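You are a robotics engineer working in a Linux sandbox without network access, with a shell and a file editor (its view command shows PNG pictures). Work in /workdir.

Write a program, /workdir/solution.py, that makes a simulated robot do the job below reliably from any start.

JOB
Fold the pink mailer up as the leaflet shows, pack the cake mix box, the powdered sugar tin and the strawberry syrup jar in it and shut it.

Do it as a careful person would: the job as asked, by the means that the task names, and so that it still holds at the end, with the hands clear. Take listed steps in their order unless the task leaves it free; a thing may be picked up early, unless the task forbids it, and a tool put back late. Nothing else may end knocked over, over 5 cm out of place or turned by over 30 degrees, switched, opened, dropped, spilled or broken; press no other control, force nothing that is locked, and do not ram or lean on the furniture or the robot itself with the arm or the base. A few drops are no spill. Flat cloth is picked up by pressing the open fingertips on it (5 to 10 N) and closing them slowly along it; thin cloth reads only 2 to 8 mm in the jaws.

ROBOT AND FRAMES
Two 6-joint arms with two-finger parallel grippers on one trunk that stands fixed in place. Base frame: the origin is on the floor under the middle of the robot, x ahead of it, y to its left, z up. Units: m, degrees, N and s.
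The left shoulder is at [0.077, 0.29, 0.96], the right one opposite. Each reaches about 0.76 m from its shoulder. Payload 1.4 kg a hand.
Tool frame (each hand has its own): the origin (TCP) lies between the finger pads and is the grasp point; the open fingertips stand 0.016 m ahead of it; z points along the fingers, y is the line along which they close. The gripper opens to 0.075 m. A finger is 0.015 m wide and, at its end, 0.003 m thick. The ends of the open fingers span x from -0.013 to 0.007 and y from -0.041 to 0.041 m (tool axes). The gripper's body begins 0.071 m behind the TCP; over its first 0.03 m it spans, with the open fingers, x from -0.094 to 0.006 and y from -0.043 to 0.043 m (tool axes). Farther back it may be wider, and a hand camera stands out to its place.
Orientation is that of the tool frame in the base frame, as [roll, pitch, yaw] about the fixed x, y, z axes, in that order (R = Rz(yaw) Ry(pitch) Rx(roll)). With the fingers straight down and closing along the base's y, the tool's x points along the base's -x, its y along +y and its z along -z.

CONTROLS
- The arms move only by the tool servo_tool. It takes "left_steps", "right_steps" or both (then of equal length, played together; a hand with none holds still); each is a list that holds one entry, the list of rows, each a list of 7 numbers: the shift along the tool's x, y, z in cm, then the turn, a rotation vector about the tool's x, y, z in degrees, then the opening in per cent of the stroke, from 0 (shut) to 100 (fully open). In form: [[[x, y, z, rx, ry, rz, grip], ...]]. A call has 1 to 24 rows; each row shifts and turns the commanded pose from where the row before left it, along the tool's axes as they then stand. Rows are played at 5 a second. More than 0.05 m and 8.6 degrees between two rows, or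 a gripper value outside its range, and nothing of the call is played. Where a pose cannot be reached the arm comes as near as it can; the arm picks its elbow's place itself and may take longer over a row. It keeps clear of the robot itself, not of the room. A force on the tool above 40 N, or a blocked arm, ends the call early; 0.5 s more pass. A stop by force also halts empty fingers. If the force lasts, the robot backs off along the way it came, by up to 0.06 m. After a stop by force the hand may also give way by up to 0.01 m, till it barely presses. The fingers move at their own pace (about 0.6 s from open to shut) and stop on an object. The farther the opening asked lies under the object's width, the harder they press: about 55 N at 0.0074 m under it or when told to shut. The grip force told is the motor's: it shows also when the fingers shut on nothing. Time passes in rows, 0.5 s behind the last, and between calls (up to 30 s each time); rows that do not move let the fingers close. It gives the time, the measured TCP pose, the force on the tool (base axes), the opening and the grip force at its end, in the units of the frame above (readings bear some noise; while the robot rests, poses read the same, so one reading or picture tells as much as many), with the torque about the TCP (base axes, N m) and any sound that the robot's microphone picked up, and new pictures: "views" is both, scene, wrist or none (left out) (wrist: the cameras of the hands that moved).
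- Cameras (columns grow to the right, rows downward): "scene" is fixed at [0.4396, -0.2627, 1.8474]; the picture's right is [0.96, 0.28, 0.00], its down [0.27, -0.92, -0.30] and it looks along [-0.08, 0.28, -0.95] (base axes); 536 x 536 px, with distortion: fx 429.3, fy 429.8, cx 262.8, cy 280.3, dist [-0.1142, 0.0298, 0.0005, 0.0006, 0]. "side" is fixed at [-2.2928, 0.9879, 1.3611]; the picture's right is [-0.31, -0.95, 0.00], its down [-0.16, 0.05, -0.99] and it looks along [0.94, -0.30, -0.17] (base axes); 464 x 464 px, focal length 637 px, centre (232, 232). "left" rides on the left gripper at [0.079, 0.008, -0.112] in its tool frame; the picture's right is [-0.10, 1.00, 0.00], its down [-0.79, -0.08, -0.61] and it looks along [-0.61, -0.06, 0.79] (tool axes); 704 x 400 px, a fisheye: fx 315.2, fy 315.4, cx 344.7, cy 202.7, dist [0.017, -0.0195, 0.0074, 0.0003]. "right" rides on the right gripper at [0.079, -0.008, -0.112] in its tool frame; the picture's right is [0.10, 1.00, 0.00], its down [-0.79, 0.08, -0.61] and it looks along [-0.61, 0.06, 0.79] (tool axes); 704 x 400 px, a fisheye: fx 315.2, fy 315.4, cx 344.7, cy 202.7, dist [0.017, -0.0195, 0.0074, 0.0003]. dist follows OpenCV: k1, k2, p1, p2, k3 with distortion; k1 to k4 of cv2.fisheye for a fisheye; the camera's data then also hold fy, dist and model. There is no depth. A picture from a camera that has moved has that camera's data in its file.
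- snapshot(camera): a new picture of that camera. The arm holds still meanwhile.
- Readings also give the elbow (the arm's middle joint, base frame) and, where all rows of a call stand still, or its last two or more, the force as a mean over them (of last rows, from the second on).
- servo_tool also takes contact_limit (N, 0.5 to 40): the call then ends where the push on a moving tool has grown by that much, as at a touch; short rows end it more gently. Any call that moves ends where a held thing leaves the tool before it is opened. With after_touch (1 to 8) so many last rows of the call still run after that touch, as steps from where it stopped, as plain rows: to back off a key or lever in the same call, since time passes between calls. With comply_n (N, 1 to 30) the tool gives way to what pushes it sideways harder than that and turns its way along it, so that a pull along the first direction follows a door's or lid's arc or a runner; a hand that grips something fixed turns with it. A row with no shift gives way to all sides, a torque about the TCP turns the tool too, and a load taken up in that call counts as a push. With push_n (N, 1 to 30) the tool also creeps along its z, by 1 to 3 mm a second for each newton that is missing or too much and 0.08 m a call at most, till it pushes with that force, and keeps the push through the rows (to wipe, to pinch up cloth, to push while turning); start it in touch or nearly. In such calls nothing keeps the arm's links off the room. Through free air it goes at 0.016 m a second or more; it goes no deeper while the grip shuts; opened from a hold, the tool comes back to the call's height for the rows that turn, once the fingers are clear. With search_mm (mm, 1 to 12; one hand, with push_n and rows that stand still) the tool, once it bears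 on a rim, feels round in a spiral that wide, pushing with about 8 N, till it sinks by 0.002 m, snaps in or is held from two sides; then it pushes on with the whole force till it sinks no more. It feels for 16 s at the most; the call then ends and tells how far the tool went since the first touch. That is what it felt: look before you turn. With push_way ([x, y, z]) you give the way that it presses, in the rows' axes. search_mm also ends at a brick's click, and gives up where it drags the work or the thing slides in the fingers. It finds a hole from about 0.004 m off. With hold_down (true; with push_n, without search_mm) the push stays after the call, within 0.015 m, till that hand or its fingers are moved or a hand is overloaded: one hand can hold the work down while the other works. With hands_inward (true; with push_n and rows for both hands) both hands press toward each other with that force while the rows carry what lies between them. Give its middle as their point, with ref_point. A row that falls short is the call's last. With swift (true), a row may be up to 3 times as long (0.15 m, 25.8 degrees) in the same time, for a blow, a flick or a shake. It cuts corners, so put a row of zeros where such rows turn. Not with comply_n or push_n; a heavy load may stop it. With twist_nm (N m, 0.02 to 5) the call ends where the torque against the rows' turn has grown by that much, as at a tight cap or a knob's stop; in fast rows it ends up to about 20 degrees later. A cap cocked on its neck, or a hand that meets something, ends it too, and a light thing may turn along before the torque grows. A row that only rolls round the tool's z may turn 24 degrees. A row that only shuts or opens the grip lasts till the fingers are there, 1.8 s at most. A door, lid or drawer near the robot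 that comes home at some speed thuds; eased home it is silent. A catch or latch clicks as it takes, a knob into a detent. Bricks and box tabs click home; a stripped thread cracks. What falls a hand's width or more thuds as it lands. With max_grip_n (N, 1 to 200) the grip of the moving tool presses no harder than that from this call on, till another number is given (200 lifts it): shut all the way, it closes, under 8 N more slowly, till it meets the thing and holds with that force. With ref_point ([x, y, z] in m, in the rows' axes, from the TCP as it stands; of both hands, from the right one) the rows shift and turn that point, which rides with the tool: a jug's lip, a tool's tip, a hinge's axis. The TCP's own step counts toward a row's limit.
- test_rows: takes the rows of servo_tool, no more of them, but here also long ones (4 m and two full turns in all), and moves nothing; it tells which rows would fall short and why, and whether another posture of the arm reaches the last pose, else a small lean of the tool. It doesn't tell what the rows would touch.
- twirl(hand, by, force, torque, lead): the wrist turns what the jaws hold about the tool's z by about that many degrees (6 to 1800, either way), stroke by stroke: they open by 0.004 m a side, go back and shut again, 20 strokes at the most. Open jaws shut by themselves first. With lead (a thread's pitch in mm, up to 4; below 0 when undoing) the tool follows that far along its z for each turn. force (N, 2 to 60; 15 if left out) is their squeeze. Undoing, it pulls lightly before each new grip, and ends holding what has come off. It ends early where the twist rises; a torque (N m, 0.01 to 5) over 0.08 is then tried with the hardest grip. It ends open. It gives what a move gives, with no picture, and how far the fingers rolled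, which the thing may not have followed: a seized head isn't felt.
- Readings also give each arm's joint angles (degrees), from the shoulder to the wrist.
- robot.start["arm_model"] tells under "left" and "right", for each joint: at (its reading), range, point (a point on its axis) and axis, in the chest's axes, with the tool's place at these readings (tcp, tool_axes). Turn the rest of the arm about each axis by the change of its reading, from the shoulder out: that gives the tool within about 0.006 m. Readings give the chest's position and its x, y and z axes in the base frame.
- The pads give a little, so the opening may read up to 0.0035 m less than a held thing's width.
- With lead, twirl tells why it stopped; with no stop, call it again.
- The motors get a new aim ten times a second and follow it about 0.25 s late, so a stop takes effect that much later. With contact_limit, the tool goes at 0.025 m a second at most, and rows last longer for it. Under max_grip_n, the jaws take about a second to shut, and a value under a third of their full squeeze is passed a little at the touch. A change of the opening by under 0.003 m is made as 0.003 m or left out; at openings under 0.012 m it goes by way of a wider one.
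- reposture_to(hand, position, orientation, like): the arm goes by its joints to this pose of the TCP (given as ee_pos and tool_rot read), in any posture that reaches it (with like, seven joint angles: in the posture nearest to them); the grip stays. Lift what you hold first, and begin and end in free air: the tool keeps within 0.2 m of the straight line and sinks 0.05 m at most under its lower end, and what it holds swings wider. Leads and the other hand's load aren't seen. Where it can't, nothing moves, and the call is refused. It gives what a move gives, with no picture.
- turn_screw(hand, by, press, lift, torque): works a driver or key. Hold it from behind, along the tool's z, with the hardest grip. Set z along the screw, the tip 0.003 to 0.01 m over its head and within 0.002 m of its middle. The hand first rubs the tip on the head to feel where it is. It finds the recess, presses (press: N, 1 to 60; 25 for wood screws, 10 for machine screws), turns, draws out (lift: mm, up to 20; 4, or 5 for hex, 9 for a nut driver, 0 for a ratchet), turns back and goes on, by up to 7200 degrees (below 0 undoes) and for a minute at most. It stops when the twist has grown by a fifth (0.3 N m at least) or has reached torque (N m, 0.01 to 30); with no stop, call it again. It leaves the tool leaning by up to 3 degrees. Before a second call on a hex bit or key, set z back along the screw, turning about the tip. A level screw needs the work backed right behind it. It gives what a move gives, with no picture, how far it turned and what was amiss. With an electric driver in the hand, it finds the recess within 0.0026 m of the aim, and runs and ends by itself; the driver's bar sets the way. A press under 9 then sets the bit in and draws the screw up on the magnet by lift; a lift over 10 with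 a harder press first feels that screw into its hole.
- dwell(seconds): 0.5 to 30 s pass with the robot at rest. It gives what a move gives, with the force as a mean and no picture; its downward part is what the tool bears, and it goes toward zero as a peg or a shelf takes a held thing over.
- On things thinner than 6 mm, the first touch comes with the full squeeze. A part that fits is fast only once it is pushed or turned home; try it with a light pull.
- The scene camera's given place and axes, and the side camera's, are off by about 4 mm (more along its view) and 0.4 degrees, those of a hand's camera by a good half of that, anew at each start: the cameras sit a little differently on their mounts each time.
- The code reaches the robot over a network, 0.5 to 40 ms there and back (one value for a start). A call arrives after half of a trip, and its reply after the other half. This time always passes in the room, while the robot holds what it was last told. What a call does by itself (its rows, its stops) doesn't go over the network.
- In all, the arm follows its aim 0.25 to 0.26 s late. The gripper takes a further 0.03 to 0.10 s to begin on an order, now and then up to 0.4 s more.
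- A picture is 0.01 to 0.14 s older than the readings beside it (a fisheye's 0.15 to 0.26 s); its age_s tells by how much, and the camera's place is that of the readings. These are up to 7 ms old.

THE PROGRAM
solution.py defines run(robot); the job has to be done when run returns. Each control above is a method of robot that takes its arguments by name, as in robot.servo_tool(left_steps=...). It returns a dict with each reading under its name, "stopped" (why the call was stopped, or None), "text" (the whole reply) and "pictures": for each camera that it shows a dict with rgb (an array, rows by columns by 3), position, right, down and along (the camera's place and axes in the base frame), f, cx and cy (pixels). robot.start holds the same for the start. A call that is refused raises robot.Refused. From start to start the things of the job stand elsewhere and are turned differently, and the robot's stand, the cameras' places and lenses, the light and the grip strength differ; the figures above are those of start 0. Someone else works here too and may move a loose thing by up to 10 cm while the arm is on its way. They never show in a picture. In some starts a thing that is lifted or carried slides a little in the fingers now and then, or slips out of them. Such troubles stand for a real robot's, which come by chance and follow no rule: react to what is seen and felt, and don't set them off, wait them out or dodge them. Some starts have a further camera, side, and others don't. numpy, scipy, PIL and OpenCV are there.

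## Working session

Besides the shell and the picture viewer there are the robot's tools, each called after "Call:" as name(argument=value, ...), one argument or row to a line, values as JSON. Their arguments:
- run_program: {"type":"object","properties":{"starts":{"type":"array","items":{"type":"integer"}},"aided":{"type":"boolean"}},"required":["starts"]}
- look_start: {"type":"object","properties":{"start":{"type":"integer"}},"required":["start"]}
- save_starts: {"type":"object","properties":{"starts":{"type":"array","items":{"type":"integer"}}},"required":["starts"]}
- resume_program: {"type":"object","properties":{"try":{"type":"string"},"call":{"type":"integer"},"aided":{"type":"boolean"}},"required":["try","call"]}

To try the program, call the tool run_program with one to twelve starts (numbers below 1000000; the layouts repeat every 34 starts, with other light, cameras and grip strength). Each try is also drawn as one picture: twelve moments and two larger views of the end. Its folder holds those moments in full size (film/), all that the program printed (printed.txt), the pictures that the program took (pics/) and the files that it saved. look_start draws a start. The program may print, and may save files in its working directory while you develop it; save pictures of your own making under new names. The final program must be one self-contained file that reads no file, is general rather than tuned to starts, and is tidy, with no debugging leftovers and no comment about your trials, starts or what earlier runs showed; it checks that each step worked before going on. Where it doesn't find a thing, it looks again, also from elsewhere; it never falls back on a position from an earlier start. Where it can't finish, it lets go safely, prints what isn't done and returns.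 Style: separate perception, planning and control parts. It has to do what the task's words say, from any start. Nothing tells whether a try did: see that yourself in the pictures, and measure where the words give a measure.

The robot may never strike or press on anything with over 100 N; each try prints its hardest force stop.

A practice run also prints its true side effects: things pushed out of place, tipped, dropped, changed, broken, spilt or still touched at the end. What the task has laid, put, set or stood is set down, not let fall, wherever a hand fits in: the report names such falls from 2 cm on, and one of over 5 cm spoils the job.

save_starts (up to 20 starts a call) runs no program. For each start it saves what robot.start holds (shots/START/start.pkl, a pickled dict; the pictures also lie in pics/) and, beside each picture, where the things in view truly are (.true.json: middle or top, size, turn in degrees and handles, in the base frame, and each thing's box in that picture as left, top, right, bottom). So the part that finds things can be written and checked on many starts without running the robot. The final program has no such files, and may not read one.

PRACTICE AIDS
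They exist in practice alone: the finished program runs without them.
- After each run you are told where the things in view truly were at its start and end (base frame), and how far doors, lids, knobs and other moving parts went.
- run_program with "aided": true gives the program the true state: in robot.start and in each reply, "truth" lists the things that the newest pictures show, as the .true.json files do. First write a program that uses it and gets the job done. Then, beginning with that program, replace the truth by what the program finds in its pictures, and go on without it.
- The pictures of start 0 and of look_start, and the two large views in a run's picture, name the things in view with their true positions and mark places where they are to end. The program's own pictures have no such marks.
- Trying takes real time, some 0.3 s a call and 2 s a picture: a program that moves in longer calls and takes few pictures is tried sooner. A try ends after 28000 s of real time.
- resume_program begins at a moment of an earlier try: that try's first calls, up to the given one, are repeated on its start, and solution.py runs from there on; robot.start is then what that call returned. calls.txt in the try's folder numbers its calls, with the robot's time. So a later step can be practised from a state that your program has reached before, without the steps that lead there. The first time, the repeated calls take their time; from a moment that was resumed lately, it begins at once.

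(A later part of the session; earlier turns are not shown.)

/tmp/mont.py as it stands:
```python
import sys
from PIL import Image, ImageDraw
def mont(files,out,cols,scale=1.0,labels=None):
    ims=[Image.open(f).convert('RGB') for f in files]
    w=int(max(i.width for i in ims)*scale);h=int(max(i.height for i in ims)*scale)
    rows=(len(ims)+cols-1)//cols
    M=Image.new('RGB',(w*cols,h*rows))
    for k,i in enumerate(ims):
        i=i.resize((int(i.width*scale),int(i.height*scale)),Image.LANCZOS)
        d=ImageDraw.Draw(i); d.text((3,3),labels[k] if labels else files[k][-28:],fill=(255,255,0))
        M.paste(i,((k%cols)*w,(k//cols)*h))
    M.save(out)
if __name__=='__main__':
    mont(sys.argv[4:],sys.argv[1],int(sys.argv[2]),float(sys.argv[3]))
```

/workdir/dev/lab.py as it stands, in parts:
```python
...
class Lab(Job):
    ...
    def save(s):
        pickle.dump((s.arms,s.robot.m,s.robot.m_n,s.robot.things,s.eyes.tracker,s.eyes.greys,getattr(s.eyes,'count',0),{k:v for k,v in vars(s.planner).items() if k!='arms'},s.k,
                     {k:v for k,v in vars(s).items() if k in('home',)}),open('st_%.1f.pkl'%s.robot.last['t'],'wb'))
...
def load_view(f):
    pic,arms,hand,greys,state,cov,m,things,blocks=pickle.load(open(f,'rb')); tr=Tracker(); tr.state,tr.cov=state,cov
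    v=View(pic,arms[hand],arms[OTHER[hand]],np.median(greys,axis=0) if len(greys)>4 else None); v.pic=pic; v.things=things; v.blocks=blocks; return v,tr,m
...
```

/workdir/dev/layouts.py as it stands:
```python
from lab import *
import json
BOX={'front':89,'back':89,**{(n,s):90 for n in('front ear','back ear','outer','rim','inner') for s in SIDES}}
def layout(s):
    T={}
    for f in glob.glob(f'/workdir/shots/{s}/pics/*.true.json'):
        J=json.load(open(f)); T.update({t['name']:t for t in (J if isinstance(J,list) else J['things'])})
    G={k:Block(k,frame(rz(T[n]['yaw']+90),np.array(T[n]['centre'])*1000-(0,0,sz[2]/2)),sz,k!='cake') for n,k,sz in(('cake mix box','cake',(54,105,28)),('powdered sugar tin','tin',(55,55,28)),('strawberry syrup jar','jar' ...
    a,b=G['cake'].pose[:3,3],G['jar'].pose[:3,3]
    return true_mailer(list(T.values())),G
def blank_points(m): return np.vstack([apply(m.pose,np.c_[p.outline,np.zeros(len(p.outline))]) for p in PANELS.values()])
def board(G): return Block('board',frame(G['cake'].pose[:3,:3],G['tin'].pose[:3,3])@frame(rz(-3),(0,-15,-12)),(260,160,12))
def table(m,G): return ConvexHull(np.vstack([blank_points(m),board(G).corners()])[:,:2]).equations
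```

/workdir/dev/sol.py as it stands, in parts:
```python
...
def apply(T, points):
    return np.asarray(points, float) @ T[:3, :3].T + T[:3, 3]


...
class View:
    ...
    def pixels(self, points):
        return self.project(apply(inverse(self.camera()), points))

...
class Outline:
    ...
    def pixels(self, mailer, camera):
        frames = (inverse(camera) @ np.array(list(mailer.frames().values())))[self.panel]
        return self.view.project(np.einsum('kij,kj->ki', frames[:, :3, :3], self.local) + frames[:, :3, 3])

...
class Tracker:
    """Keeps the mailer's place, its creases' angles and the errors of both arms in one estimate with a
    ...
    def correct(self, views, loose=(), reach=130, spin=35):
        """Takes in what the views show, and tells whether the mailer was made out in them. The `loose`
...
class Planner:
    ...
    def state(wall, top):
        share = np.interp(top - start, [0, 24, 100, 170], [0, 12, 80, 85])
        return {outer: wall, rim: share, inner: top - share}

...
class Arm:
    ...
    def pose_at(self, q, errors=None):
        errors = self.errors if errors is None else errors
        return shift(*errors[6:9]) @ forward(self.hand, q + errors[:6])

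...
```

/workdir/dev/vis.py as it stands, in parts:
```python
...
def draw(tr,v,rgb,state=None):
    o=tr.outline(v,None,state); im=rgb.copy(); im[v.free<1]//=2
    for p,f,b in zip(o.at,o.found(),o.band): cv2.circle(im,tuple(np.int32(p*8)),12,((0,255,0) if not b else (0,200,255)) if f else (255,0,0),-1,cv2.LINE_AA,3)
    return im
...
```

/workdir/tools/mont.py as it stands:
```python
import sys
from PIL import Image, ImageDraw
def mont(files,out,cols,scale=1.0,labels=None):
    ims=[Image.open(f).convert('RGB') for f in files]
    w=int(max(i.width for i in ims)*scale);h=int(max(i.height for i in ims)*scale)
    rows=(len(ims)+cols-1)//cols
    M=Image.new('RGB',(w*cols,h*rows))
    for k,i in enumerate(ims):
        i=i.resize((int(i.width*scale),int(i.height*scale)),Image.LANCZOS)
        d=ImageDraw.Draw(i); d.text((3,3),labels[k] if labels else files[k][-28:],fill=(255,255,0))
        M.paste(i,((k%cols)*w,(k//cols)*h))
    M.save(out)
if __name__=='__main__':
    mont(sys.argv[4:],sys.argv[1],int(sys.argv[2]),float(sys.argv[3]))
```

```bash
cd /workdir && sed -n 345,470p src/d_perception.py; cat src/e_eyes.py; cat dev/vis.py; cat tools/crop.py | head -20
```

```text
        return found.sum(), len(found)

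    def scan(self, views, name, state):
        """The angle of a crease at which most of its panels' edges show, all else being as in `state`.
        Edges that other panels account for tell nothing."""
        k, panels, angles = 2 + NAMES.index(name), family(name), np.arange(-80, 181, 3.)
        scores = -0.12 * np.minimum(np.abs(angles - self.state[k]), 25) - 0.02 * np.abs(angles - self.state[k])
        for view in views:
            frames, camera = np.array(list(self.mailer(state).frames().values())), self.camera(view, state)
            others = view.project(apply(inverse(camera), rim_points(frames)[~np.isin(RIM_PANEL, panels)]))
            for i, angle in enumerate(angles):
                outline = self.outline(view, panels, np.r_[state[:k], angle, state[k + 1:]])
                found = outline.found()
                scores[i] += 0.6 * (cdist(outline.at[found], others).min(1) > 6).sum() - 0.4 * (~found).sum()
        return angles[np.argmax(scores)]

    def search(self, views, reach, spin):
        """The state in which the mailer best covers what is pink, up to `reach` and `spin` from where it was."""
        mailer = self.mailer()
        frames = np.array(list(mailer.frames().values()))
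        grid = np.array(list(product(range(-300, 301, 24), range(-180, 381, 24), [0])), float)
        card = np.vstack([apply(F, grid[outside(grid, lines) < -4]) for F, lines in zip(frames, EDGES)])
        table = apply(mailer.pose, grid)
        table = table[cdist(table, card).min(1) < 60]
        marks = []
        for view in views:
            bare = np.isinf(cast(frames, self.camera(view)[:3, 3], table).min(0))
            signs = np.r_[np.ones(len(card)), -np.ones(bare.sum()) * 0.7]
            marks.append((apply(inverse(mailer.pose), np.vstack([card, table[bare]])), signs,
                          cv2.blur((2 * view.pink - 1) * view.free, (7, 7))))

        def scores(places):
            total = 0
            for view, (points, signs, image) in zip(views, marks):
                total = total + read_map(image, view.project(carried(inverse(self.camera(view)) @ poses_of(places, TABLE), points))) @ signs
            return total

        places = self.state[:3] + self.random.uniform(-1, 1, (int(8 * reach + 25 * spin), 3)) * (reach, reach, spin)
        return np.r_[climb(scores, places, np.outer((25, 15, 8, 4), (1, 1, 0.3)), self.random), self.state[3:]]


# ---------------------------------------------------------------------------------------------
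# Perception: the goods, their board and the leaflet
# ---------------------------------------------------------------------------------------------

def marks_of(block):
    """What a thing looks like: (colour, weight, points, their normals), in its own frame."""
    x, y, height = block.size
    top = np.array(list(product(np.linspace(-.4, .4, 5) * x, np.linspace(-.4, .4, 7) * y, [height])))
    top = top[outside(top, block.edges) < -4]
    rim, normals = block.ring(height)
    around, up = rim + 8 * normals, np.array([[0, 0, 1.]])

    def sides(*heights):
        return np.vstack([block.ring(z)[0] for z in heights]), np.vstack([normals] * len(heights))

    def printed(xs, ys):
        return apply(SHEET, list(product(xs, ys, [0]))), SHEET[None, :3, 2]

    return {'leaflet': [('pink', 1.3, *printed(np.add.outer((-135, 0, 135), (-35, 0, 35)).ravel(), (42, 68))),
                        ('pink', 1, *printed((-135, 0, 135), (135, 155, 230))),
                        ('pink', -1.5, *printed((-290, -250, -205, -68, 68, 205, 250, 290), (40, 70, 145, 230))),
                        ('pink', -1.5, *printed(range(-180, 181, 45), (-45, -15, 8, 103)))],
            'board': [('wood', 1.4, top, up), ('wood', 1, rim - 8 * normals, up), ('wood', -1.2, around, up)],
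            'tin': [('white', 0.5, top, up), ('white', -0.5, around, up), ('blue', 2, *sides(6, 14, 22))],
            'jar': [('gold', 1, top, up), ('gold', -0.5, around, up), ('red', 2, *sides(5, 15, 25))],
            'cake': [('cream', 1, top[top[:, 0] < 12], up), ('red', 0.6, top[top[:, 0] > 12], up),
                     ('cream', -0.5, around, up), ('red', 0.8, *sides(6, 22))]}[block.name]


def seen_from(view, poses, points):
    """Points that ride with each of the poses, in a camera's frame."""
    return carried(inverse(view.camera()) @ poses, points)


def find_block(block, views, reach, spin, random):
    """Seeks a thing by its colours round where it was, and then lays its edges onto those in the pictures.
    Gives the thing, and how well the best view shows it there (about 1 if in full)."""
    z, marks = block.pose[2, 3], marks_of(block)
    maps = [{name: cv2.blur(view.colour(name), (3, 3)) for name in {m[0] for m in marks}} for view in views]

    def likeness(places):
        poses, scores = poses_of(places, z), np.zeros((len(views), len(places)))
        for k, view in enumerate(views):
            for name, weight, points, normals in marks:
                local = seen_from(view, poses, points)
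                facing = ((seen_from(view, poses, points + normals) - local) * unit(local)).sum(-1) < -0.15
                scores[k] += weight * (read_map(maps[k][name], view.project(local)) * facing).mean(1) / 1.5
        return scores

    scale = np.array([1, 1, 0 if block.round else 1])
    count = int(np.clip(300 + 60 * reach ** 2 / block.size[0] ** 2 * (1 if block.round else 1 + spin / 30), 0, 6000))
    places = place_of(block.pose) + random.uniform(-1, 1, (count, 3)) * (reach, reach, spin) * scale
    place = climb(lambda p: likeness(p).sum(0), places, np.outer((.3, .12, .05), (block.size[0], block.size[0], 60) * scale), random, 12)
    quality = likeness([place])[:, 0]
    pose = poses_of([place], z)[0]
    sharp = [(view, np.log(view.rgb + 0.08), *edge_pairs(block, view, pose)) for view, q in zip(views, quality) if q > 0.5 * quality.max() and block.name != 'leaflet']

    def sharpness(places):
        poses, total = poses_of(places, z), 0
        for view, image, one, other in sharp:
            a, b = (view.project(seen_from(view, poses, points)) for points in (one, other))
            step = np.linalg.norm(read_map(image, a) - read_map(image, b), axis=-1)
            total = total + (step / (step + 0.5) * read_map(view.free, a) * read_map(view.free, b)).mean(1)
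        return total + 0.3 * likeness(places).sum(0)

    if sharp:
        places = place + random.normal(0, 2.5, (150, 3)) * scale
        place = climb(sharpness, places, np.outer((1, .5, .25), scale), random, 4)
    return block.at(poses_of([place], z)[0]), quality.max()


def edge_pairs(block, view, pose):
    """Pairs of points that a view shows on the two sides of a thing's edges."""
    eye = apply(inverse(pose), view.camera()[:3, 3])
    pairs = []
    for height in [block.size[2], 0] + [LID_FOOT] * (block.name == 'jar'):
        points, normals = block.ring(height)
        rays = points - eye
        across = unit(np.cross(np.cross(normals, (0, 0, 1)), rays)) * 1.3 * np.linalg.norm(rays, axis=1)[:, None] / view.focal[0]
        shown = ((normals * unit(rays)).sum(1) < -0.1) | (height == block.size[2])
        pairs.append(np.array([points + across, points - across])[:, shown])
    return np.concatenate(pairs, axis=1)
# ---------------------------------------------------------------------------------------------
# Perception: looking
# ---------------------------------------------------------------------------------------------

SURE = 0.5      # the quality from which a thing counts as found


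class Eyes:
    """Takes pictures with the hands' cameras, and keeps what the arms and the planner know up to date."""

    def __init__(self, rig, planner):
        self.rig, self.planner, self.tracker = rig, planner, Tracker()
        self.greys = {hand: [] for hand in HANDS}
        self.publish()

    def view(self, hand, picture=None):
        arms, greys = self.rig.arms, self.greys[hand]
        view = View(picture or self.rig.picture(hand), arms[hand], arms[OTHER[hand]], np.median(greys, axis=0) if len(greys) > 4 else None)
        greys += [view.grey] * (len(greys) <= 4)
        return view

    def publish(self):
        for hand, arm in self.rig.arms.items():
            arm.recalibrate(self.tracker.state[Tracker.ERRORS[hand]])
        self.planner.mailer = self.tracker.mailer()
        for block in self.planner.blocks:
            if block.packed is not None:
                block.pose = self.planner.mailer.pose @ block.packed

    def expect(self, angles, doubt):
        for name, angle in angles.items():
            self.tracker.bent(name, angle, doubt)
        self.publish()

    def pushed(self, shift_by, turn_by, bend_by=0.0, pose=None):
        self.tracker.shaken(shift_by, turn_by, bend_by, pose)
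        self.publish()

    def follow(self, views, loose=()):
        """Corrects what is known of the mailer; tells whether the views show it."""
        self.tracker.shaken(0.3, 0.1, 0.1)
        seen = self.tracker.correct(views, loose)
        self.publish()
        return seen

    def discover(self, views):
        """Seeks the flat blank anywhere in front of the robot."""
        self.tracker = Tracker()
        seen = self.tracker.correct(views, (), 350, 180)
        self.publish()
        return seen

    def find(self, block, views, reach, spin):
        """Seeks a thing round where it was; if the views show it, it is noted there. Gives the quality."""
        found, quality = find_block(block, views, reach, spin, self.tracker.random)
        if quality > SURE:
            block.pose = found.pose
        return quality

    def take_stock(self, views):
        """Seeks the leaflet, the board and the goods on it; gives the names of those that the views do not show."""
        mailer = self.planner.mailer
        leaflet, board = LEAFLET.at(mailer.pose @ shift(y=450)), BOARD.at(BOARD.pose)
        qualities = {leaflet: self.find(leaflet, [view.without(mailer) for view in views], 320, 55), board: self.find(board, views, 400, 90)}
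        for good in GOODS:
            good = good.at(board.pose @ shift(z=board.size[2]))
            qualities[good] = self.find(good, views, 130, 180)
        self.planner.blocks = [block for block, quality in qualities.items() if quality > SURE]
        feet = [apply(mailer.pose, RIM_POINT)] + [block.corners() for block in self.planner.blocks]
        self.planner.table = ConvexHull(np.vstack(feet)[:, :2]).equations
        return [block.name for block, quality in qualities.items() if quality <= SURE]
import sys; sys.path[:0]=['/workdir/dev','/workdir/tools']
from layouts import *
def draw(tr,v,rgb,state=None):
    o=tr.outline(v,None,state); im=rgb.copy(); im[v.free<1]//=2
    for p,f,b in zip(o.at,o.found(),o.band): cv2.circle(im,tuple(np.int32(p*8)),12,((0,255,0) if not b else (0,200,255)) if f else (255,0,0),-1,cv2.LINE_AA,3)
    return im
if __name__=='__main__':
  ims=[]
  for s in map(int,sys.argv[1:]):
    r=pickle.load(open(f'/workdir/shots/{s}/start.pkl','rb')); arms={h:Arm(h,r) for h in HANDS}; m,G=layout(s)
    t=time.time(); V=[View(r['pictures'][h],arms[h],arms[OTHER[h]]) for h in HANDS]; tr=Tracker(); t1=time.time()
    tr.state=tr.search(V,350,180); g=tr.state[:3].copy(); t2=time.time(); tr.state,tr.cov=tr.fit(V); t3=time.time()
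    print(s,g-np.r_[m.pose[:2,3],heading(m.pose)],tr.state[:3]-np.r_[m.pose[:2,3],heading(m.pose)],["%d/%d"%tr.support([v]) for v in V])
    ims.append(np.hstack([draw(tr,v,r['pictures'][h]['rgb']) for v,h in zip(V,HANDS)]))
  Image.fromarray(np.vstack(ims[:4])).save('/workdir/v/m.png')
def old_shot(f):
    h='left' if 'left' in f[-10:] else 'right'
    pic,P,Fq,err,w,m,oth=pickle.load(open(f,'rb')); p=fake(0,0,0); a=p.arms[h]; a.errors=err; a.q=joints_for(h,Fq)[0]; a.slack=a.q-a.joints(P)[0]; a.width=w
    b=p.arms[OTHER[h]]; b.q=oth[b.hand][2]; b.width=oth[b.hand][1]; b.errors[6:9]=oth[b.hand][0][:3,3]-forward(b.hand,b.q)[:3,3]
    return View(pic,a,b,np.zeros(2)),m,pic
import sys
from PIL import Image, ImageDraw
out,cols,sc=sys.argv[1],int(sys.argv[2]),float(sys.argv[3]); box=tuple(map(int,sys.argv[4].split(','))); fs=sys.argv[5:]
w,h=int((box[2]-box[0])*sc),int((box[3]-box[1])*sc)
M=Image.new('RGB',(w*cols,h*((len(fs)+cols-1)//cols)))
for k,f in enumerate(fs):
    i=Image.open(f).convert('RGB').crop(box).resize((w,h),Image.BICUBIC); ImageDraw.Draw(i).text((3,3),f.split('/')[-1][:-4],fill=(255,255,0)); M.paste(i,(k%cols*w,k//cols*h))
M.save(out)
```

```bash
cd /workdir && cat > /tmp/a.py <<'E'
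import sys; sys.path[:0]=['/workdir/dev','/workdir/tools']
from vis import *
d=sys.argv[1]; ims=[]
for tag in sys.argv[2:]:
    f=glob.glob('/workdir/runs/%s/v_%s*.pkl'%(d,tag))[0]; v,tr,m=load_view(f); h=v.arm.hand
    tr.correct([v]); e=tr.state[Tracker.ERRORS[h]]; v.arm.errors=e; sd=np.sqrt(np.diag(tr.cov))[Tracker.ERRORS[h]]
    print(f[-8:],'q',vec(np.degrees(v.q)),'off',np.degrees(e[:6]),e[6:9],e[9:12],np.round(e[12:],2).tolist(),'sd',np.degrees(sd[:6]),sd[6:12])
    im=draw(tr,v,v.pic['rgb']); im[v.free<1]=v.pic['rgb'][v.free<1]
    for s in (1,-1):
        for p in [(2,s*v.width/2,16),(-9,s*v.width/2,16),(3,s*v.width/2,-20)]:
            cv2.circle(im,tuple(np.int32(v.pixels(apply(v.arm.pose_at(v.q),p))*8)),12,(255,255,0),-1,cv2.LINE_AA,3)
    ims.append(im)
ims+=[0*ims[0]]*(len(ims)%2)
Image.fromarray(np.vstack([np.hstack(ims[k:k+2]) for k in range(0,len(ims),2)])).save('/workdir/v/m.png')
E
python3 /tmp/a.py 077_start30 021 025 028 040; ls runs/077_start30/v_*| tail -25 | xargs -n1 basename | tr '\n' ' '
```

```text
021r.pkl q (45,-12,45,26,2,0) off [-0.2  0.3  0.7 -0.3 -1.9 -0.6] [-1.3  2.6  0.4] [ 0.6  2.5 -4.1] [-0.09, -0.1, -0.12] sd [0.3 0.2 0.4 0.4 0.1 0.3] [2.3 1.8 1.9 0.7 0.9 0.7]
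025l.pkl q (-58,47,-9,54,1,0) off [-0.4  0.3  0.6 -1.   0.6 -0.3] [ 1.2 -3.2  0.8] [-2.1  2.2 -1.6] [-0.01, -0.05, 0.07] sd [0.1 0.2 0.3 0.3 0.1 0.3] [0.3 0.3 1.3 0.7 0.7 0.8]
028l.pkl q (-58,46,-8,53,1,0) off [-0.4  0.4  0.6 -1.   0.6 -0.3] [ 1.2 -3.1  1. ] [-2.2  2.1 -1.6] [-0.02, -0.04, 0.08] sd [0.1 0.2 0.3 0.3 0.2 0.3] [0.4 0.4 1.2 0.7 0.7 0.8]
040l.pkl q (-58,46,-8,53,1,0) off [-0.4  0.4  0.8 -1.1  0.5 -0.2] [ 1.2 -3.   1.3] [-2.3  1.9 -1.6] [-0.04, -0.03, 0.09] sd [0.1 0.2 0.3 0.3 0.2 0.3] [0.6 0.6 1.3 0.7 0.7 0.8]
v_018r.pkl v_019r.pkl v_020l.pkl v_021r.pkl v_022l.pkl v_023l.pkl v_024r.pkl v_025l.pkl v_026l.pkl v_027r.pkl v_028l.pkl v_029l.pkl v_030r.pkl v_031l.pkl v_032l.pkl v_033r.pkl v_034l.pkl v_035l.pkl v_036r.pkl v_037l.pkl v_038l.pkl v_039r.pkl v_040l.pkl v_041l.pkl v_042r.pkl 
```

View /workdir/v/m.png

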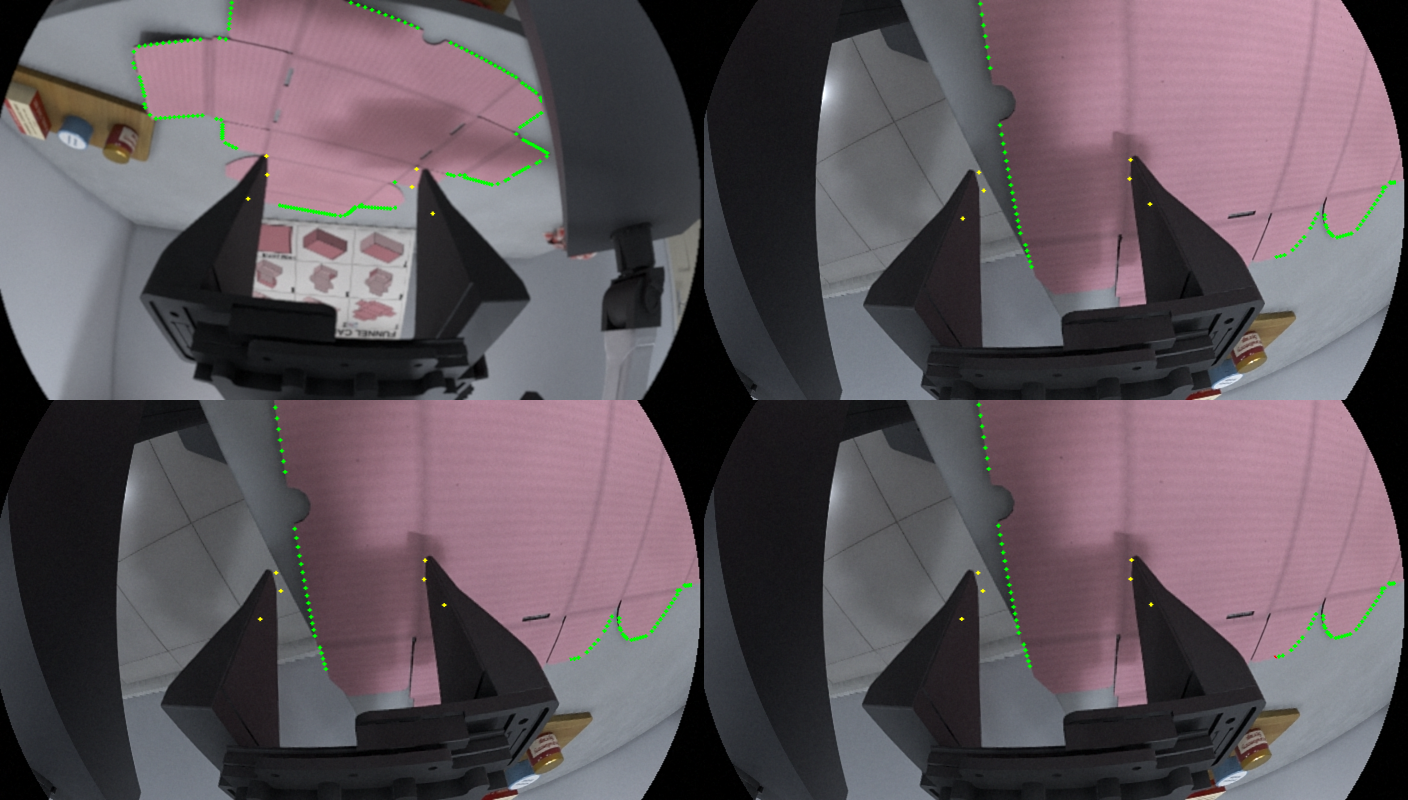

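```bash
cd /workdir && ls shots/30/pics; python3 tools/mont.py v/m.png 4 0.7 $(for s in 30 24 9 0 15 23 6 25; do echo shots/$s/pics/000_scene.png; done); cat dev/layouts.py; cat /tmp/lay.py
```

```text
000_left.json
000_left.png
000_left.true.json
000_right.json
000_right.png
000_right.true.json
000_scene.json
000_scene.png
000_scene.true.json
000_side.json
000_side.png
000_side.true.json
from lab import *
import json
BOX={'front':89,'back':89,**{(n,s):90 for n in('front ear','back ear','outer','rim','inner') for s in SIDES}}
def layout(s):
    T={}
    for f in glob.glob(f'/workdir/shots/{s}/pics/*.true.json'):
        J=json.load(open(f)); T.update({t['name']:t for t in (J if isinstance(J,list) else J['things'])})
    G={k:Block(k,frame(rz(T[n]['yaw']+90),np.array(T[n]['centre'])*1000-(0,0,sz[2]/2)),sz,k!='cake') for n,k,sz in(('cake mix box','cake',(54,105,28)),('powdered sugar tin','tin',(55,55,28)),('strawberry syrup jar','jar',(45,45,43)))}
    a,b=G['cake'].pose[:3,3],G['jar'].pose[:3,3]
    return true_mailer(list(T.values())),G
def blank_points(m): return np.vstack([apply(m.pose,np.c_[p.outline,np.zeros(len(p.outline))]) for p in PANELS.values()])
def board(G): return Block('board',frame(G['cake'].pose[:3,:3],G['tin'].pose[:3,3])@frame(rz(-3),(0,-15,-12)),(260,160,12))
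def table(m,G): return ConvexHull(np.vstack([blank_points(m),board(G).corners()])[:,:2]).equations
import sys; sys.path[:0]=['/workdir/dev','/workdir/tools']
from layouts import *
L=pickle.load(open('/workdir/dev/leaflets.pkl','rb')); tiles=[]
for s in map(int,sys.argv[1:]):
    m,G=layout(s); im=np.full((330,440,3),255,np.uint8); P=lambda p:np.int32(np.c_[220-np.array(p)[:,1]*.3,315-np.array(p)[:,0]*.3])
    for p in PANELS.values(): cv2.polylines(im,[P(apply(m.pose,np.c_[p.outline,np.zeros(len(p.outline))]))],True,(255,100,180))
    for b,c in [(LEAFLET.at(L[s]),(0,0,0)),(board(G),(150,100,0)),(G['cake'],(0,150,0)),(G['tin'],(0,0,255)),(G['jar'],(255,0,0))]: cv2.polylines(im,[P(b.corners()[:len(b.outline)])],True,c)
    for h in HANDS: c=tuple(P([MOUNT[h]])[0].tolist()); cv2.circle(im,c,4,(0,0,0),-1); cv2.circle(im,c,int(680*.3),(190,190,190))
    cv2.circle(im,tuple(P([CENTRE])[0].tolist()),3,(255,0,255),-1)
    cv2.putText(im,'%d '%s+' '.join('%s%.0f'%(k[0],min(np.linalg.norm(g.pose[:2,3]-MOUNT[h][:2]) for h in HANDS)) for k,g in G.items()),(3,14),0,.5,(0,0,0)); tiles.append(im)
Image.fromarray(np.vstack([np.hstack(tiles[i:i+3]) for i in range(0,len(tiles),3)])).save('/workdir/v/lay.png')
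```

View /workdir/v/m.png

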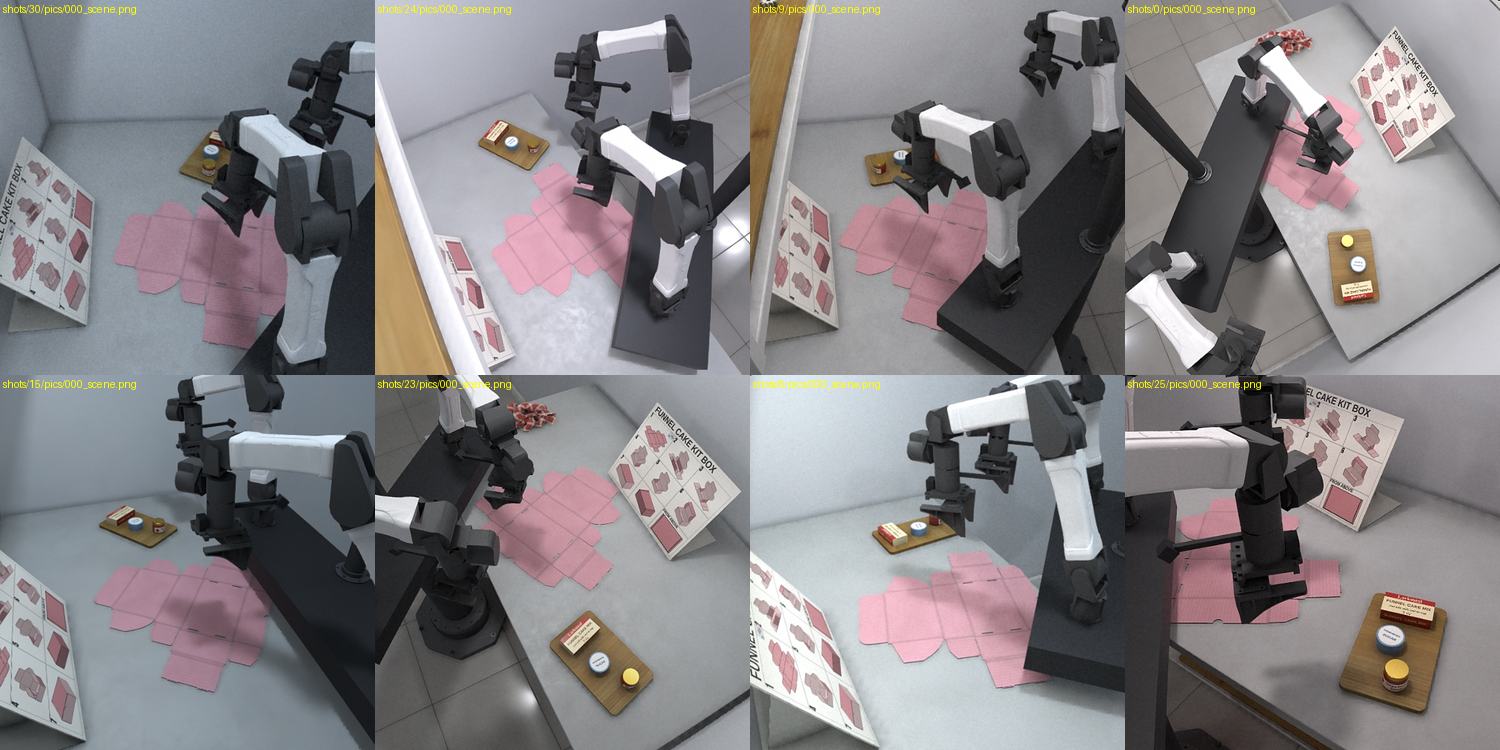

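```bash
cd /workdir && cat > /tmp/td.py <<'E'
import sys; sys.path[:0]=['/workdir/dev','/workdir/tools']
from vis import *
d=sys.argv[1]; ims=[]
X,Y=np.meshgrid(np.arange(750,0,-2.),np.arange(500,-500,-2.),indexing='ij'); P=np.dstack([X,Y,0*X+740])
for tag in sys.argv[2:]:
    f=glob.glob('/workdir/runs/%s/v_%s*.pkl'%(d,tag))[0]; v,tr,m=load_view(f); h=v.arm.hand
    tr.correct([v]); v.arm.errors=tr.state[Tracker.ERRORS[h]]
    px=v.pixels(P.reshape(-1,3)).reshape(*X.shape,2).astype(np.float32); im=cv2.remap(v.pic['rgb'],px,None,cv2.INTER_LINEAR); im[cv2.remap(v.free,px,None,cv2.INTER_LINEAR)<1]//=3; ims.append(im)
ims+=[0*ims[0]]*(-len(ims)%3)
Image.fromarray(np.vstack([np.hstack(ims[k:k+3]) for k in range(0,len(ims),3)])).save('/workdir/v/m.png')
E
python3 /tmp/td.py 077_start30 009 011 012 014 015 025
```

```text
(no output)
```

View /workdir/v/m.png

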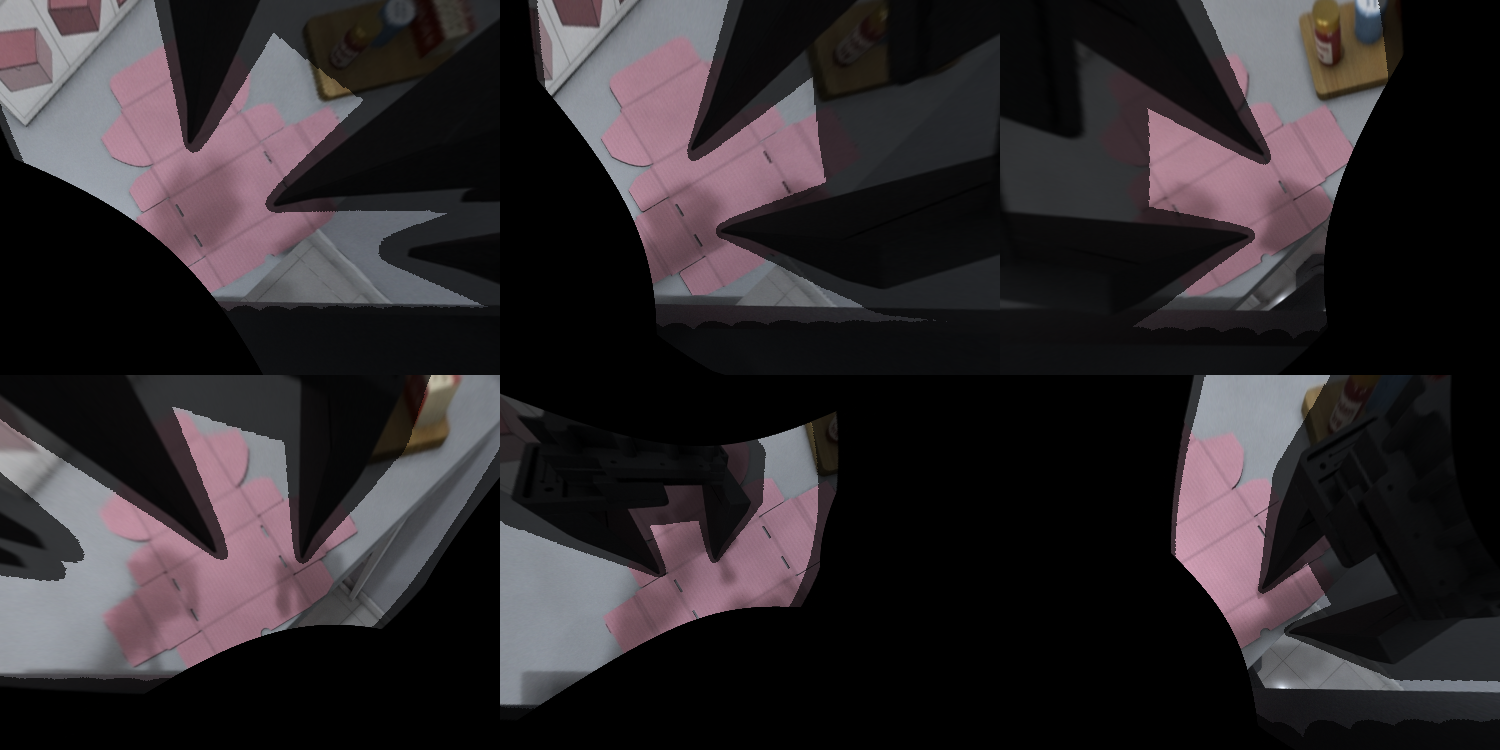

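```bash
cd /workdir && cat src/g_stands.py; sed -n 330,520p src/f1_steps.py
```

```text
# ---------------------------------------------------------------------------------------------
# Planning: where the mailer has to stand
# ---------------------------------------------------------------------------------------------

# For each stage: the value at which its plans have ample room, and the places (x, y, heading) round which the
# arms have the reach for it. Near CENTRE they have it for all stages. Each place has its mirror image.
CENTRE = (380, 95, -88)
FLAT = list(product((325, 345, 365, 385, 405, 425), range(0, 241, 30), range(-100, -45, 10)))
STAGES = {
    'inner': (0.5, FLAT),
    'front': (0.4, [(x, y, a) for x, y, a in FLAT if x >= np.interp(a, [-80, -70, -60], [380, 360, 325])]),
    'back ear': (0.4, list(product((325, 345, 365, 380), range(0, 181, 30), range(-100, -55, 10)))),
    'front ear': (0.4, FLAT),
    'crank': (0.2, [(x + 2.3 * (a + 90), y, a) for x, y, a in product((357, 367, 379), range(45, 251, 25), range(-95, -55, 5))]),
    'box': (0.4, list(product((380, 400, 420), range(5, 131, 30), (-90,))))}


def with_mirrored(places):
    places = np.array(places, float)
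    return np.vstack([places, places * (1, -1, -1) - (0, 0, 180)])


def stage_plans(planner, stage):
    """The plans for what is left to do of a stage."""
    mailer = planner.mailer

    def given(angles):
        return planner.supposing(mailer=mailer.bent(angles), keeper=None)

    if stage == 'crank':
        yield crank_plan(planner)
        yield roll_plan(given({'back': 86}), -crank_side(mailer))
    elif stage == 'box':
        angles = {(name, side): 90 for name in ('outer', 'rim', 'inner') for side in SIDES}
        for side in SIDES:
            if mailer.angle(('outer', side)) < 70:
                yield roll_plan(given({}), side)
        for name in [('wing', side) for side in SIDES if mailer.angle(('wing', side)) < 80]:
            yield wing_plan(given(angles), name[1])
            angles[name] = 90
        yield lid_plan(given({**angles, 'lid': 0, 'flap': 0}))
    else:
        for name in [n for n in NAMES if kind(n) == stage and mailer.angle(n) < LEAST[stage]]:
            if stage == 'front ear':
                yield front_ear_plan(planner, name[1])
                continue
            if mailer.angle(name) < LIFTED:
                yield pinch_lift_plan(planner, name)
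            if stage != 'inner':
                yield scoop_plan(given({name: max(mailer.angle(name), 15)}), name)


def stage_value(planner, stage, beat):
    """How well a stage can be done where the mailer stands; `beat` if no better than that."""
    value = STAGES[stage][0]
    for plan in stage_plans(planner.supposing(floor=beat), stage):
        value = min(value, plan.value)
        if value <= beat:
            break
    return value


def margins(planner, places, blocks=None):
    """How far the mailer would keep off the other things at each of the places."""
    frames = np.array(list(Mailer(np.eye(4), planner.mailer.angles).frames().values()))
    rim, poses = rim_points(frames)[::2], poses_of(places, TABLE)
    blocks = [b for b in planner.blocks if b.packed is None] if blocks is None else blocks
    return np.min([np.full(len(poses), 99)] + [outside(carried(inverse(b.pose) @ poses, rim), b.edges).min(1) for b in blocks], axis=0)


def riders(planner):
    """The board and the goods that stand on it."""
    board = planner.block('board')
    return [b for b in planner.blocks if b.name != 'leaflet' and outside(apply(inverse(board.pose), b.pose[:3, 3]), board.edges) < 0]


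def choose_stand(planner, stage):
    """The pose for a stage, or None if the mailer may stay where it is. The board may be in its way, at a cost."""
    here, (ample, places) = place_of(planner.mailer.pose), STAGES[stage]
    places, weights, board = with_mirrored([CENTRE] + places), np.array([1, 1, 3]), riders(planner)
    pressed = np.array(list(product((-1, 1), (-1, 1), [0]))) * ((200, 30, 0) if stage == 'inner' else (110, 70, 0))
    overhang = np.maximum(outside(carried(poses_of(np.vstack([places, here]), TABLE), pressed), planner.table).max(1), 0) / 100
    fixed = margins(planner, places, [b for b in planner.blocks if b not in board and b.packed is None])
    costs = (np.interp(fixed, [-100, 5, 30], [3, 0.15, 0]) + np.interp(margins(planner, places, board), [-100, -50, 0, 6, 30], [2, 0.6, 0.35, 0.15, 0]) +
             cdist(places * weights, with_mirrored([CENTRE]) * weights).min(1) / 1200 +
             np.linalg.norm((places - here) * weights, axis=1) / 2000 + overhang[:-1] + 0.1)
    chosen, value = None, stage_value(planner, stage, planner.floor) - overhang[-1] - (stage == 'crank') * 0.05
    value = -np.inf if value <= planner.floor else value
    for k in np.argsort(costs)[:25]:
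        if ample - costs[k] > value:
            pose = poses_of([places[k]], TABLE)[0]
            supposed = planner.supposing(mailer=replace(planner.mailer, pose=pose))
            found = stage_value(supposed, stage, max(value + costs[k], planner.floor))
            if found > max(value + costs[k], planner.floor):
                chosen, value = pose, found - costs[k]
    return chosen


def board_shifts(planner):
    """Vectors by which the board can be shifted without leaving the table or meeting other things, the shortest first."""
    board, moving = planner.block('board'), riders(planner)
    rim = apply(board.pose, board.ring(0)[0])
    for far, toward in product((30, 45, 60, 80, 105), range(0, 360, 20)):
        by = far * np.array([cos(toward), sin(toward), 0])
        room = [outside(apply(inverse(b.pose), rim + by), b.edges).min() for b in planner.blocks if b not in moving]
        room.append(margins(planner, [place_of(planner.mailer.pose)], [board.at(shift(*by) @ board.pose)])[0])
        if min(room) > 10 and outside(board.pose[:3, 3] + by, planner.table) < -25:
            yield by


def clearing_shift(planner, target):
    """How to shift the board out of the way of the mailer's target pose; None if it need not be, or cannot."""
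    board, place = planner.block('board'), [place_of(target)]
    if margins(planner, place, [board])[0] < 3:
        return next((by for by in board_shifts(planner) if margins(planner, place, [board.at(shift(*by) @ board.pose)])[0] > 15 and
                     shove_plan(planner.supposing(floor=0.2), by).options), None)
    return None


def nearing_shift(planner, good, value):
    """How to shift the board so that taking a good on it is worth more than `value`; None if there is no such way."""
    def distance(by):
        return min(np.linalg.norm(good.pose[:3, 3] + by - MOUNT[hand]) for hand in HANDS)

    chosen = None
    shifts = sorted(board_shifts(planner), key=distance) if good in riders(planner) else []
    for far in (45, 60, 80, 105):
        for by in [by for by in shifts if abs(np.linalg.norm(by) - far) < 1][:2]:
            found = take_value(planner, {b.name: shift(*by) for b in riders(planner)}, good) - far / 1000
            if found > value and shove_plan(planner.supposing(floor=0), by).options:
                chosen, value = by, found
    return chosen


def packing_move(planner, good):
    """What to do next to get a good into the box: 'carry' or 'turn' it by a plan, or 'shift' the board by a vector."""
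    direct = pack_plan(planner, good)
    if direct.value > 0.3:
        return 'carry', direct
    fetch = fetch_plan(planner, good)
    if fetch.value > 0.45:
        return 'carry', fetch
    turn_plan = Plan(0) if good.round else nudge_plan(planner, good)
    if turn_plan.options:
        return 'turn', turn_plan
    plan = max(direct, fetch, key=lambda p: p.value)
    by = nearing_shift(planner, good, max(plan.value, 0) + 0.1)
    return ('carry', plan) if by is None else ('shift', by)


def next_stop(planner, target):
    """Where to slide the mailer next on its way to the target pose, keeping off the other things."""
    start, end = place_of(planner.mailer.pose), place_of(target)
    detours = np.random.default_rng(0).normal(0, 1, (120, 3)) * np.outer(np.linspace(0, 1, 120), (70, 70, 18))
    wanted = min(*margins(planner, [start, end]), 12)

    def cost(detour):
        via = (start + end) / 2 + detour
        tight = wanted - margins(planner, np.vstack([np.linspace(start, via, 6), np.linspace(via, end, 6)])).min()
        return max(tight - 2, 0) + 0.05 * np.linalg.norm(detour * (1, 1, 3))

    detour = min(detours, key=cost)
    leg = (start + end) / 2 + detour - start if detour.any() else end - start
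    return poses_of([start + leg / np.ceil(max(np.linalg.norm(leg[:2]) / 170, abs(leg[2]) / 36, 1e-3))], TABLE)[0]

def fetch_ways(_, good, grasp, spin, target=None):
    """Take a good and, if there is a target, set it down there."""
    ways = take_ways(grasp, good.pose @ frame(rz(spin)))
    if target is not None:
        over, put = take_ways(replace(grasp, width=min(OPEN, good.size[0] + 14)), target)
        ways += [over, put.moved(target, z=25), put]
    return ways


def take_plan(planner, good, hand):
    """Takes a good in whatever grasp reaches it."""
    slants = [(0, 0)] if good.round else list(product((0, 8, -8, 15, -15), (0, 10, -10, 18, -18)))
    grasps = [(0.003 * lean + 0.025 * np.hypot(*slant), grasp_of(good, lean, *slant)) for lean, slant in product((0, 15, 30, 42, 50, 55), slants)]
    spins = range(0, 360, 10 if good.round else 180)
    return planner.best([Option(cost, hand, fetch_ways, good, grasp, spin) for (cost, grasp), spin in product(grasps, spins)])


def take_value(planner, moved, good):
    """How well a good could be taken if things stood elsewhere; `moved` gives their motions by name."""
    supposed = planner.supposing(floor=0, blocks=[b.at(moved.get(b.name, np.eye(4)) @ b.pose) for b in planner.blocks])
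    return max(take_plan(supposed, supposed.block(good.name), hand).value for hand in HANDS)


def fetch_plan(planner, good):
    """Takes a far good and sets it down where it can be taken anew."""
    for plan in sorted((take_plan(planner, good, hand) for hand in HANDS), key=lambda p: -p.value):
        for take in plan.options:
            lean = np.degrees(np.arccos(-take.args[1].pose[2, 2]))
            for spot in free_spots(planner, good, take.hand, np.interp(lean, [30, 55], [440, 560])):
                puts = planner.best([Option(take.cost, take.hand, fetch_ways, *take.args, spot @ frame(rz(spin)))
                                     for spin in range(0, 360, 20 if good.round else 180)], floor=min(plan.value, 0.6 - take.cost) - 0.01)
                if puts.options and pack_plan(planner.supposing(floor=0.4), good.at(spot)).options:
                    return puts
    return Plan(planner.floor)


def nudge_ways(_, place, camera, lean, good):
    """Shut fingertips push one end of the cake box aside, so that it turns."""
    start = way(good.pose, (*place, 13), camera, lean, touch=('board',), room=5)
    end = replace(start.moved(good.pose, x=-np.sign(place[0]) * 48, y=-np.sign(place[1]) * 6), touch=('board', good.name))
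    return [start.moved(good.pose, z=50), start, end.pressing(good.pose, (-np.sign(place[0]), 0, 0))]


def nudge_plan(planner, good):
    """Turns a cake box that lies across the arms' way toward one of them."""
    plans, now = [Plan(planner.floor)], take_value(planner, {}, good)
    others = [b for b in planner.blocks if b.name in PLACES and b is not good]
    for face, end in product(SIDES, SIDES):
        motion = good.pose @ about(rz(face * end * 27), (0, -end * 25, 0)) @ inverse(good.pose)
        foot = apply(motion @ good.pose, np.c_[np.vstack([good.outline, good.outline * (1, 0)]), np.zeros(8)])
        gain = take_value(planner, {good.name: motion}, good) - now
        if gain > 0.15 and all(outside(apply(inverse(b.pose), foot), b.edges).min() > 0 for b in others):
            plan = planner.supposing(floor=0.3).best([o for hand in HANDS for o in hold_options(
                good.pose, hand, [(face * 43, end * 42)], nudge_ways, good, tilts=(22, 40, 50))])
            plans += [Plan(min(plan.value, now + gain), plan.options)] * bool(plan.options)
    return max(plans, key=lambda p: p.value)


def shove_ways(_, place, camera, lean, board, by):
    """Shut fingertips press on the board and take it along."""
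    down = press_way(board.pose @ shift(z=board.size[2]), place, camera, lean, ('board',))
    along = [replace(down.moved(np.eye(4), *by * t), touch=('board', 'palm', *PLACES)) for t in (0.5, 1)]
    return [down.moved(board.pose, z=45), down] + along + [along[-1].moved(board.pose, z=45)]


def shove_plan(planner, by):
    """Shifts the board by a vector. The nearer the fingers are to the line along which its middle goes, the less it turns."""
    board = planner.block('board')
    x, y, _ = unit(by) @ board.pose[:3, :3]
    places = sorted(product((-110, -80, -45, 0, 45, 80, 110), (-62, 0, 62)), key=lambda p: abs(p[0] * y - p[1] * x) - 0.2 * (p[0] * x + p[1] * y))
    return planner.best([o for hand in HANDS for o in hold_options(board.pose, hand, places, shove_ways, board, by, tilts=(22, 40, 52), step=0.025)])


def wing_ways(mailer, side, swing, start, end, last=174, radius=47):
    """Shut fingertips sweep a wing forward and round onto the lid. They push low down, so that the lid gives little."""
    name, M, first = ('wing', side), mailer.pose, mailer.angle(('wing', side))
    ways = []
    for a in np.r_[first - 6, np.linspace(first + 15, last, 9)]:
        angles = {name: a, 'lid': mailer.angle('lid') + 7 * cos(a) * (a > first)}
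        point = apply(inverse(M) @ mailer.bent(angles).frames()[name], (side * (97 + radius), 200, 0))
        lean = side * np.interp(a, [0, 70, 170], [start[0], 30, end[0]]), -np.interp(a, [15, 140], [start[1], end[1]])
        w = way(M, point, -90 - side * swing * np.clip(a / 140, 0, 1), lean, angles=angles, touch=(name, 'lid'))
        ways.append(touching(w, mailer, name, CREASE_MOMENT['wing'] / radius * (a > first)))
    return [ways[0].moved(M, x=side * 45, y=12, z=25), ways[0].moved(M, y=12)] + ways + [ways[6].moved(M, x=side * 30, y=-25, z=30)]


def wing_plan(planner, side):
    workers = [Option(0.002 * abs(swing) + 0.005 * start[1], HANDS[side > 0], wing_ways, side, swing, start, end)
               for swing, start, end in product((0, 30, -30), ((25, 0), (35, 0), (35, 10), (42, 20)), ((25, 50), (10, 50)))]
    states = [{('wing', side): a} for a in (0, 90, 160)]
    return planner.best_pair(workers, clamp_options(planner.mailer.angle('front'), [-side * x for x in (30, 55, 75)], states, 52, 24))


def twist_ways(mailer, along, skew, last):
    """Jaws that take the flap by its edge and turn it forward, while the lid stays where it is."""
    def holding(lid, flap, width=CARD):
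        angles = {'lid': lid, 'flap': flap}
        F = mailer.bent(angles).frames()['flap'] @ frame(rx(-90), (along, 336, CARD / 2))
        return way(F, (0, 0, -22), 90 - 90 * np.sign(skew), (skew, 0), width, angles=angles, touch=('flap',), room=8)

    start, free = holding(mailer.angle('lid'), mailer.angle('flap'), 44), holding(5, last, 30)
    turned = [holding(3, a).pressing(mailer.pose, (0, 1, -4)) for a in np.linspace(mailer.angle('flap') + 12, last, 6)]
    return [start.moved(start.pose, z=-40), start] + turned + [free, free.moved(free.pose, z=-55)]


def over_lid(mailer, along, skew, lid, flap, lean, slack):
    """Jaws across the crease between lid and flap: one tip on the flap, the other `slack` off the lid."""
    angles = {'lid': lid, 'flap': flap}
    frames, F = mailer.bent(angles).frames(), mailer.pose @ frame(rx(lean))
    point = apply(frames['flap'], (along, 269.5 + FLAP_GRIP, 0))
    width = apply(inverse(frames['lid']), point)[2] / -(frames['lid'][:3, 2] @ F[:3, 1]) + slack
    camera = 90 - 90 * np.sign(skew)
    return way(F, apply(inverse(F), point), camera, (skew, 0), width, int(cos(camera)), angles=angles, touch=('lid', 'flap'), room=5)


def lid_ways(mailer, first, along, skew, final, tuck=128):
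    """The jaws bend the flap under the lid, swing the lid down by it and lead the flap in behind the front
    wall. Then the lower fingertip comes off, and the upper one takes the lid home."""
    M = mailer.pose
    fold = [over_lid(mailer, along, skew, 3, first, 0, 27).moved(M, z=14)]
    for lid, flap, slack, force in [(5, first + 3, 27, (0.3, -5)), (8, 96, 26, (0.7, -5.5)), (7, 114, 26, (1, -5.5)),
                                    (5, tuck + 4, 22, (1, -4.5)), (6, tuck + 3, 0, (0.5, -3))]:
        fold.append(over_lid(mailer, along, skew, lid, flap, 0, slack).pressing(M, (0, *force)))
    spot = apply(inverse(mailer.bent(fold[-1].angles).frames()['lid']) @ fold[-1].pose, fold[-1].at * (1, -1, 1))

    def on_lid(lid, flap, gap, press):
        angles = {'lid': lid, 'flap': flap}
        frames = mailer.bent(angles).frames()
        upper = apply(inverse(M) @ frames['lid'], spot)
        lower = apply(inverse(M) @ frames['flap'], (along, 269.5 + np.interp(gap, [0, 25], [FLAP_GRIP, 12]), -gap))
        _, y, z = upper - lower
        F = M @ frame(rx(np.degrees(np.arctan2(z, y))), upper)
        w = way(F, (0, 0, 0), 90 - 90 * np.sign(skew), (np.interp(lid, [10, 60], [skew, final]), 0), np.hypot(y, z), -np.sign(skew),
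                angles=angles, touch=('lid', 'flap'), room=4)
        return w.pressing(M, (0, 0, -press), w.at * (1, gap > 0, 1))

    swing = [on_lid(*state) for state in [(18, tuck + 2, 0, 2.2), (33, tuck + 1, 0, 2.4), (47, tuck, 0, 2.6), (59, tuck - 3, 0, 3), (68, 115, 0, 3)]]
    home = [on_lid(*state) for state in [(70, 105, 4, 3), (73, 101, 14, 3), (81, 96, 24, 3.5), (90, 90, 25, 4)]]
    return [fold[0].moved(fold[0].pose, z=-35)] + fold + swing + home + [home[-1].moved(M, z=70)]


def lid_plan(planner):
    """One hand turns the flap level, and the other one takes it over from there."""
    mailer, plans = planner.mailer, [Plan(planner.floor)]
    for (hand, side), last in product(zip(HANDS, (-1, 1)), (80, 70)):
        shut = planner.best([Option(0.004 * (skew + final) + 0.002 * along, hand, lid_ways, last, side * along, side * skew, side * final)
                             for along, skew, final in product((15, 30), (26, 33, 40), (8, 16, 26))])
        if shut.options:
            beside = planner.rate(hand, shut.ways(mailer)[hand][:3])[1]
            twists = [Option(0.003 * skew + 0.002 * abs(along - 50), OTHER[hand], twist_ways, -side * along, -side * skew, last)
                      for along, skew in product((50, 65, 35), (32, 42, 50))]
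            twist = planner.best([o for o in twists if arms_gap(planner.rate(o.hand, o.ways(mailer)[-3:])[1], beside) > 0.5])
            if twist.options:
                plans.append(Plan(min(shut.value, twist.value) - 0.02 * (80 - last), twist.options + shut.options))
    return max(plans, key=lambda p: p.value)


def drag_ways(mailer, place, camera, lean, target):
    """Shut fingertips press on the base and go along with it to the target pose."""
    over, down = hold_ways(mailer, place, camera, lean, DRAG_PRESS, [])
    motions = [blend(mailer.pose, target, t) @ inverse(mailer.pose) for t in np.linspace(0, 1, 4)]
    ways = [replace(down, pose=m @ down.pose, carry=m) for m in motions]
    return [over] + ways + [ways[-1].moved(target, z=45)]


def drag_plan(planner, target):
    left, right = (hold_options(planner.mailer.pose, hand, [(side * 140, 0), (side * 130, -30), (side * 140, 35), (side * 90, -40), (side * 75, 30)], drag_ways, target)
                   for hand, side in zip(HANDS, (-1, 1)))
    first = []
    for _ in range(4):
        first += planner.best([o for o in right if o not in first]).options
    return planner.best_pair(first, left)


def carry_ways(mailer, side, target):
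    """Jaws that take a rolled side and go along with it to the target pose."""
    down = astride(mailer, side, 30, 30)
    motions = [blend(mailer.pose, target, t) @ inverse(mailer.pose) for t in np.linspace(0, 1, 4)]
    return [down.moved(down.pose, z=-75), down] + [replace(down, pose=m @ down.pose, carry=m) for m in motions]


def carry_plan(planner, target):
    return planner.best([Option(0, HANDS[side > 0], carry_ways, side, target) for side in SIDES if planner.mailer.angle(('outer', side)) > 70])
```

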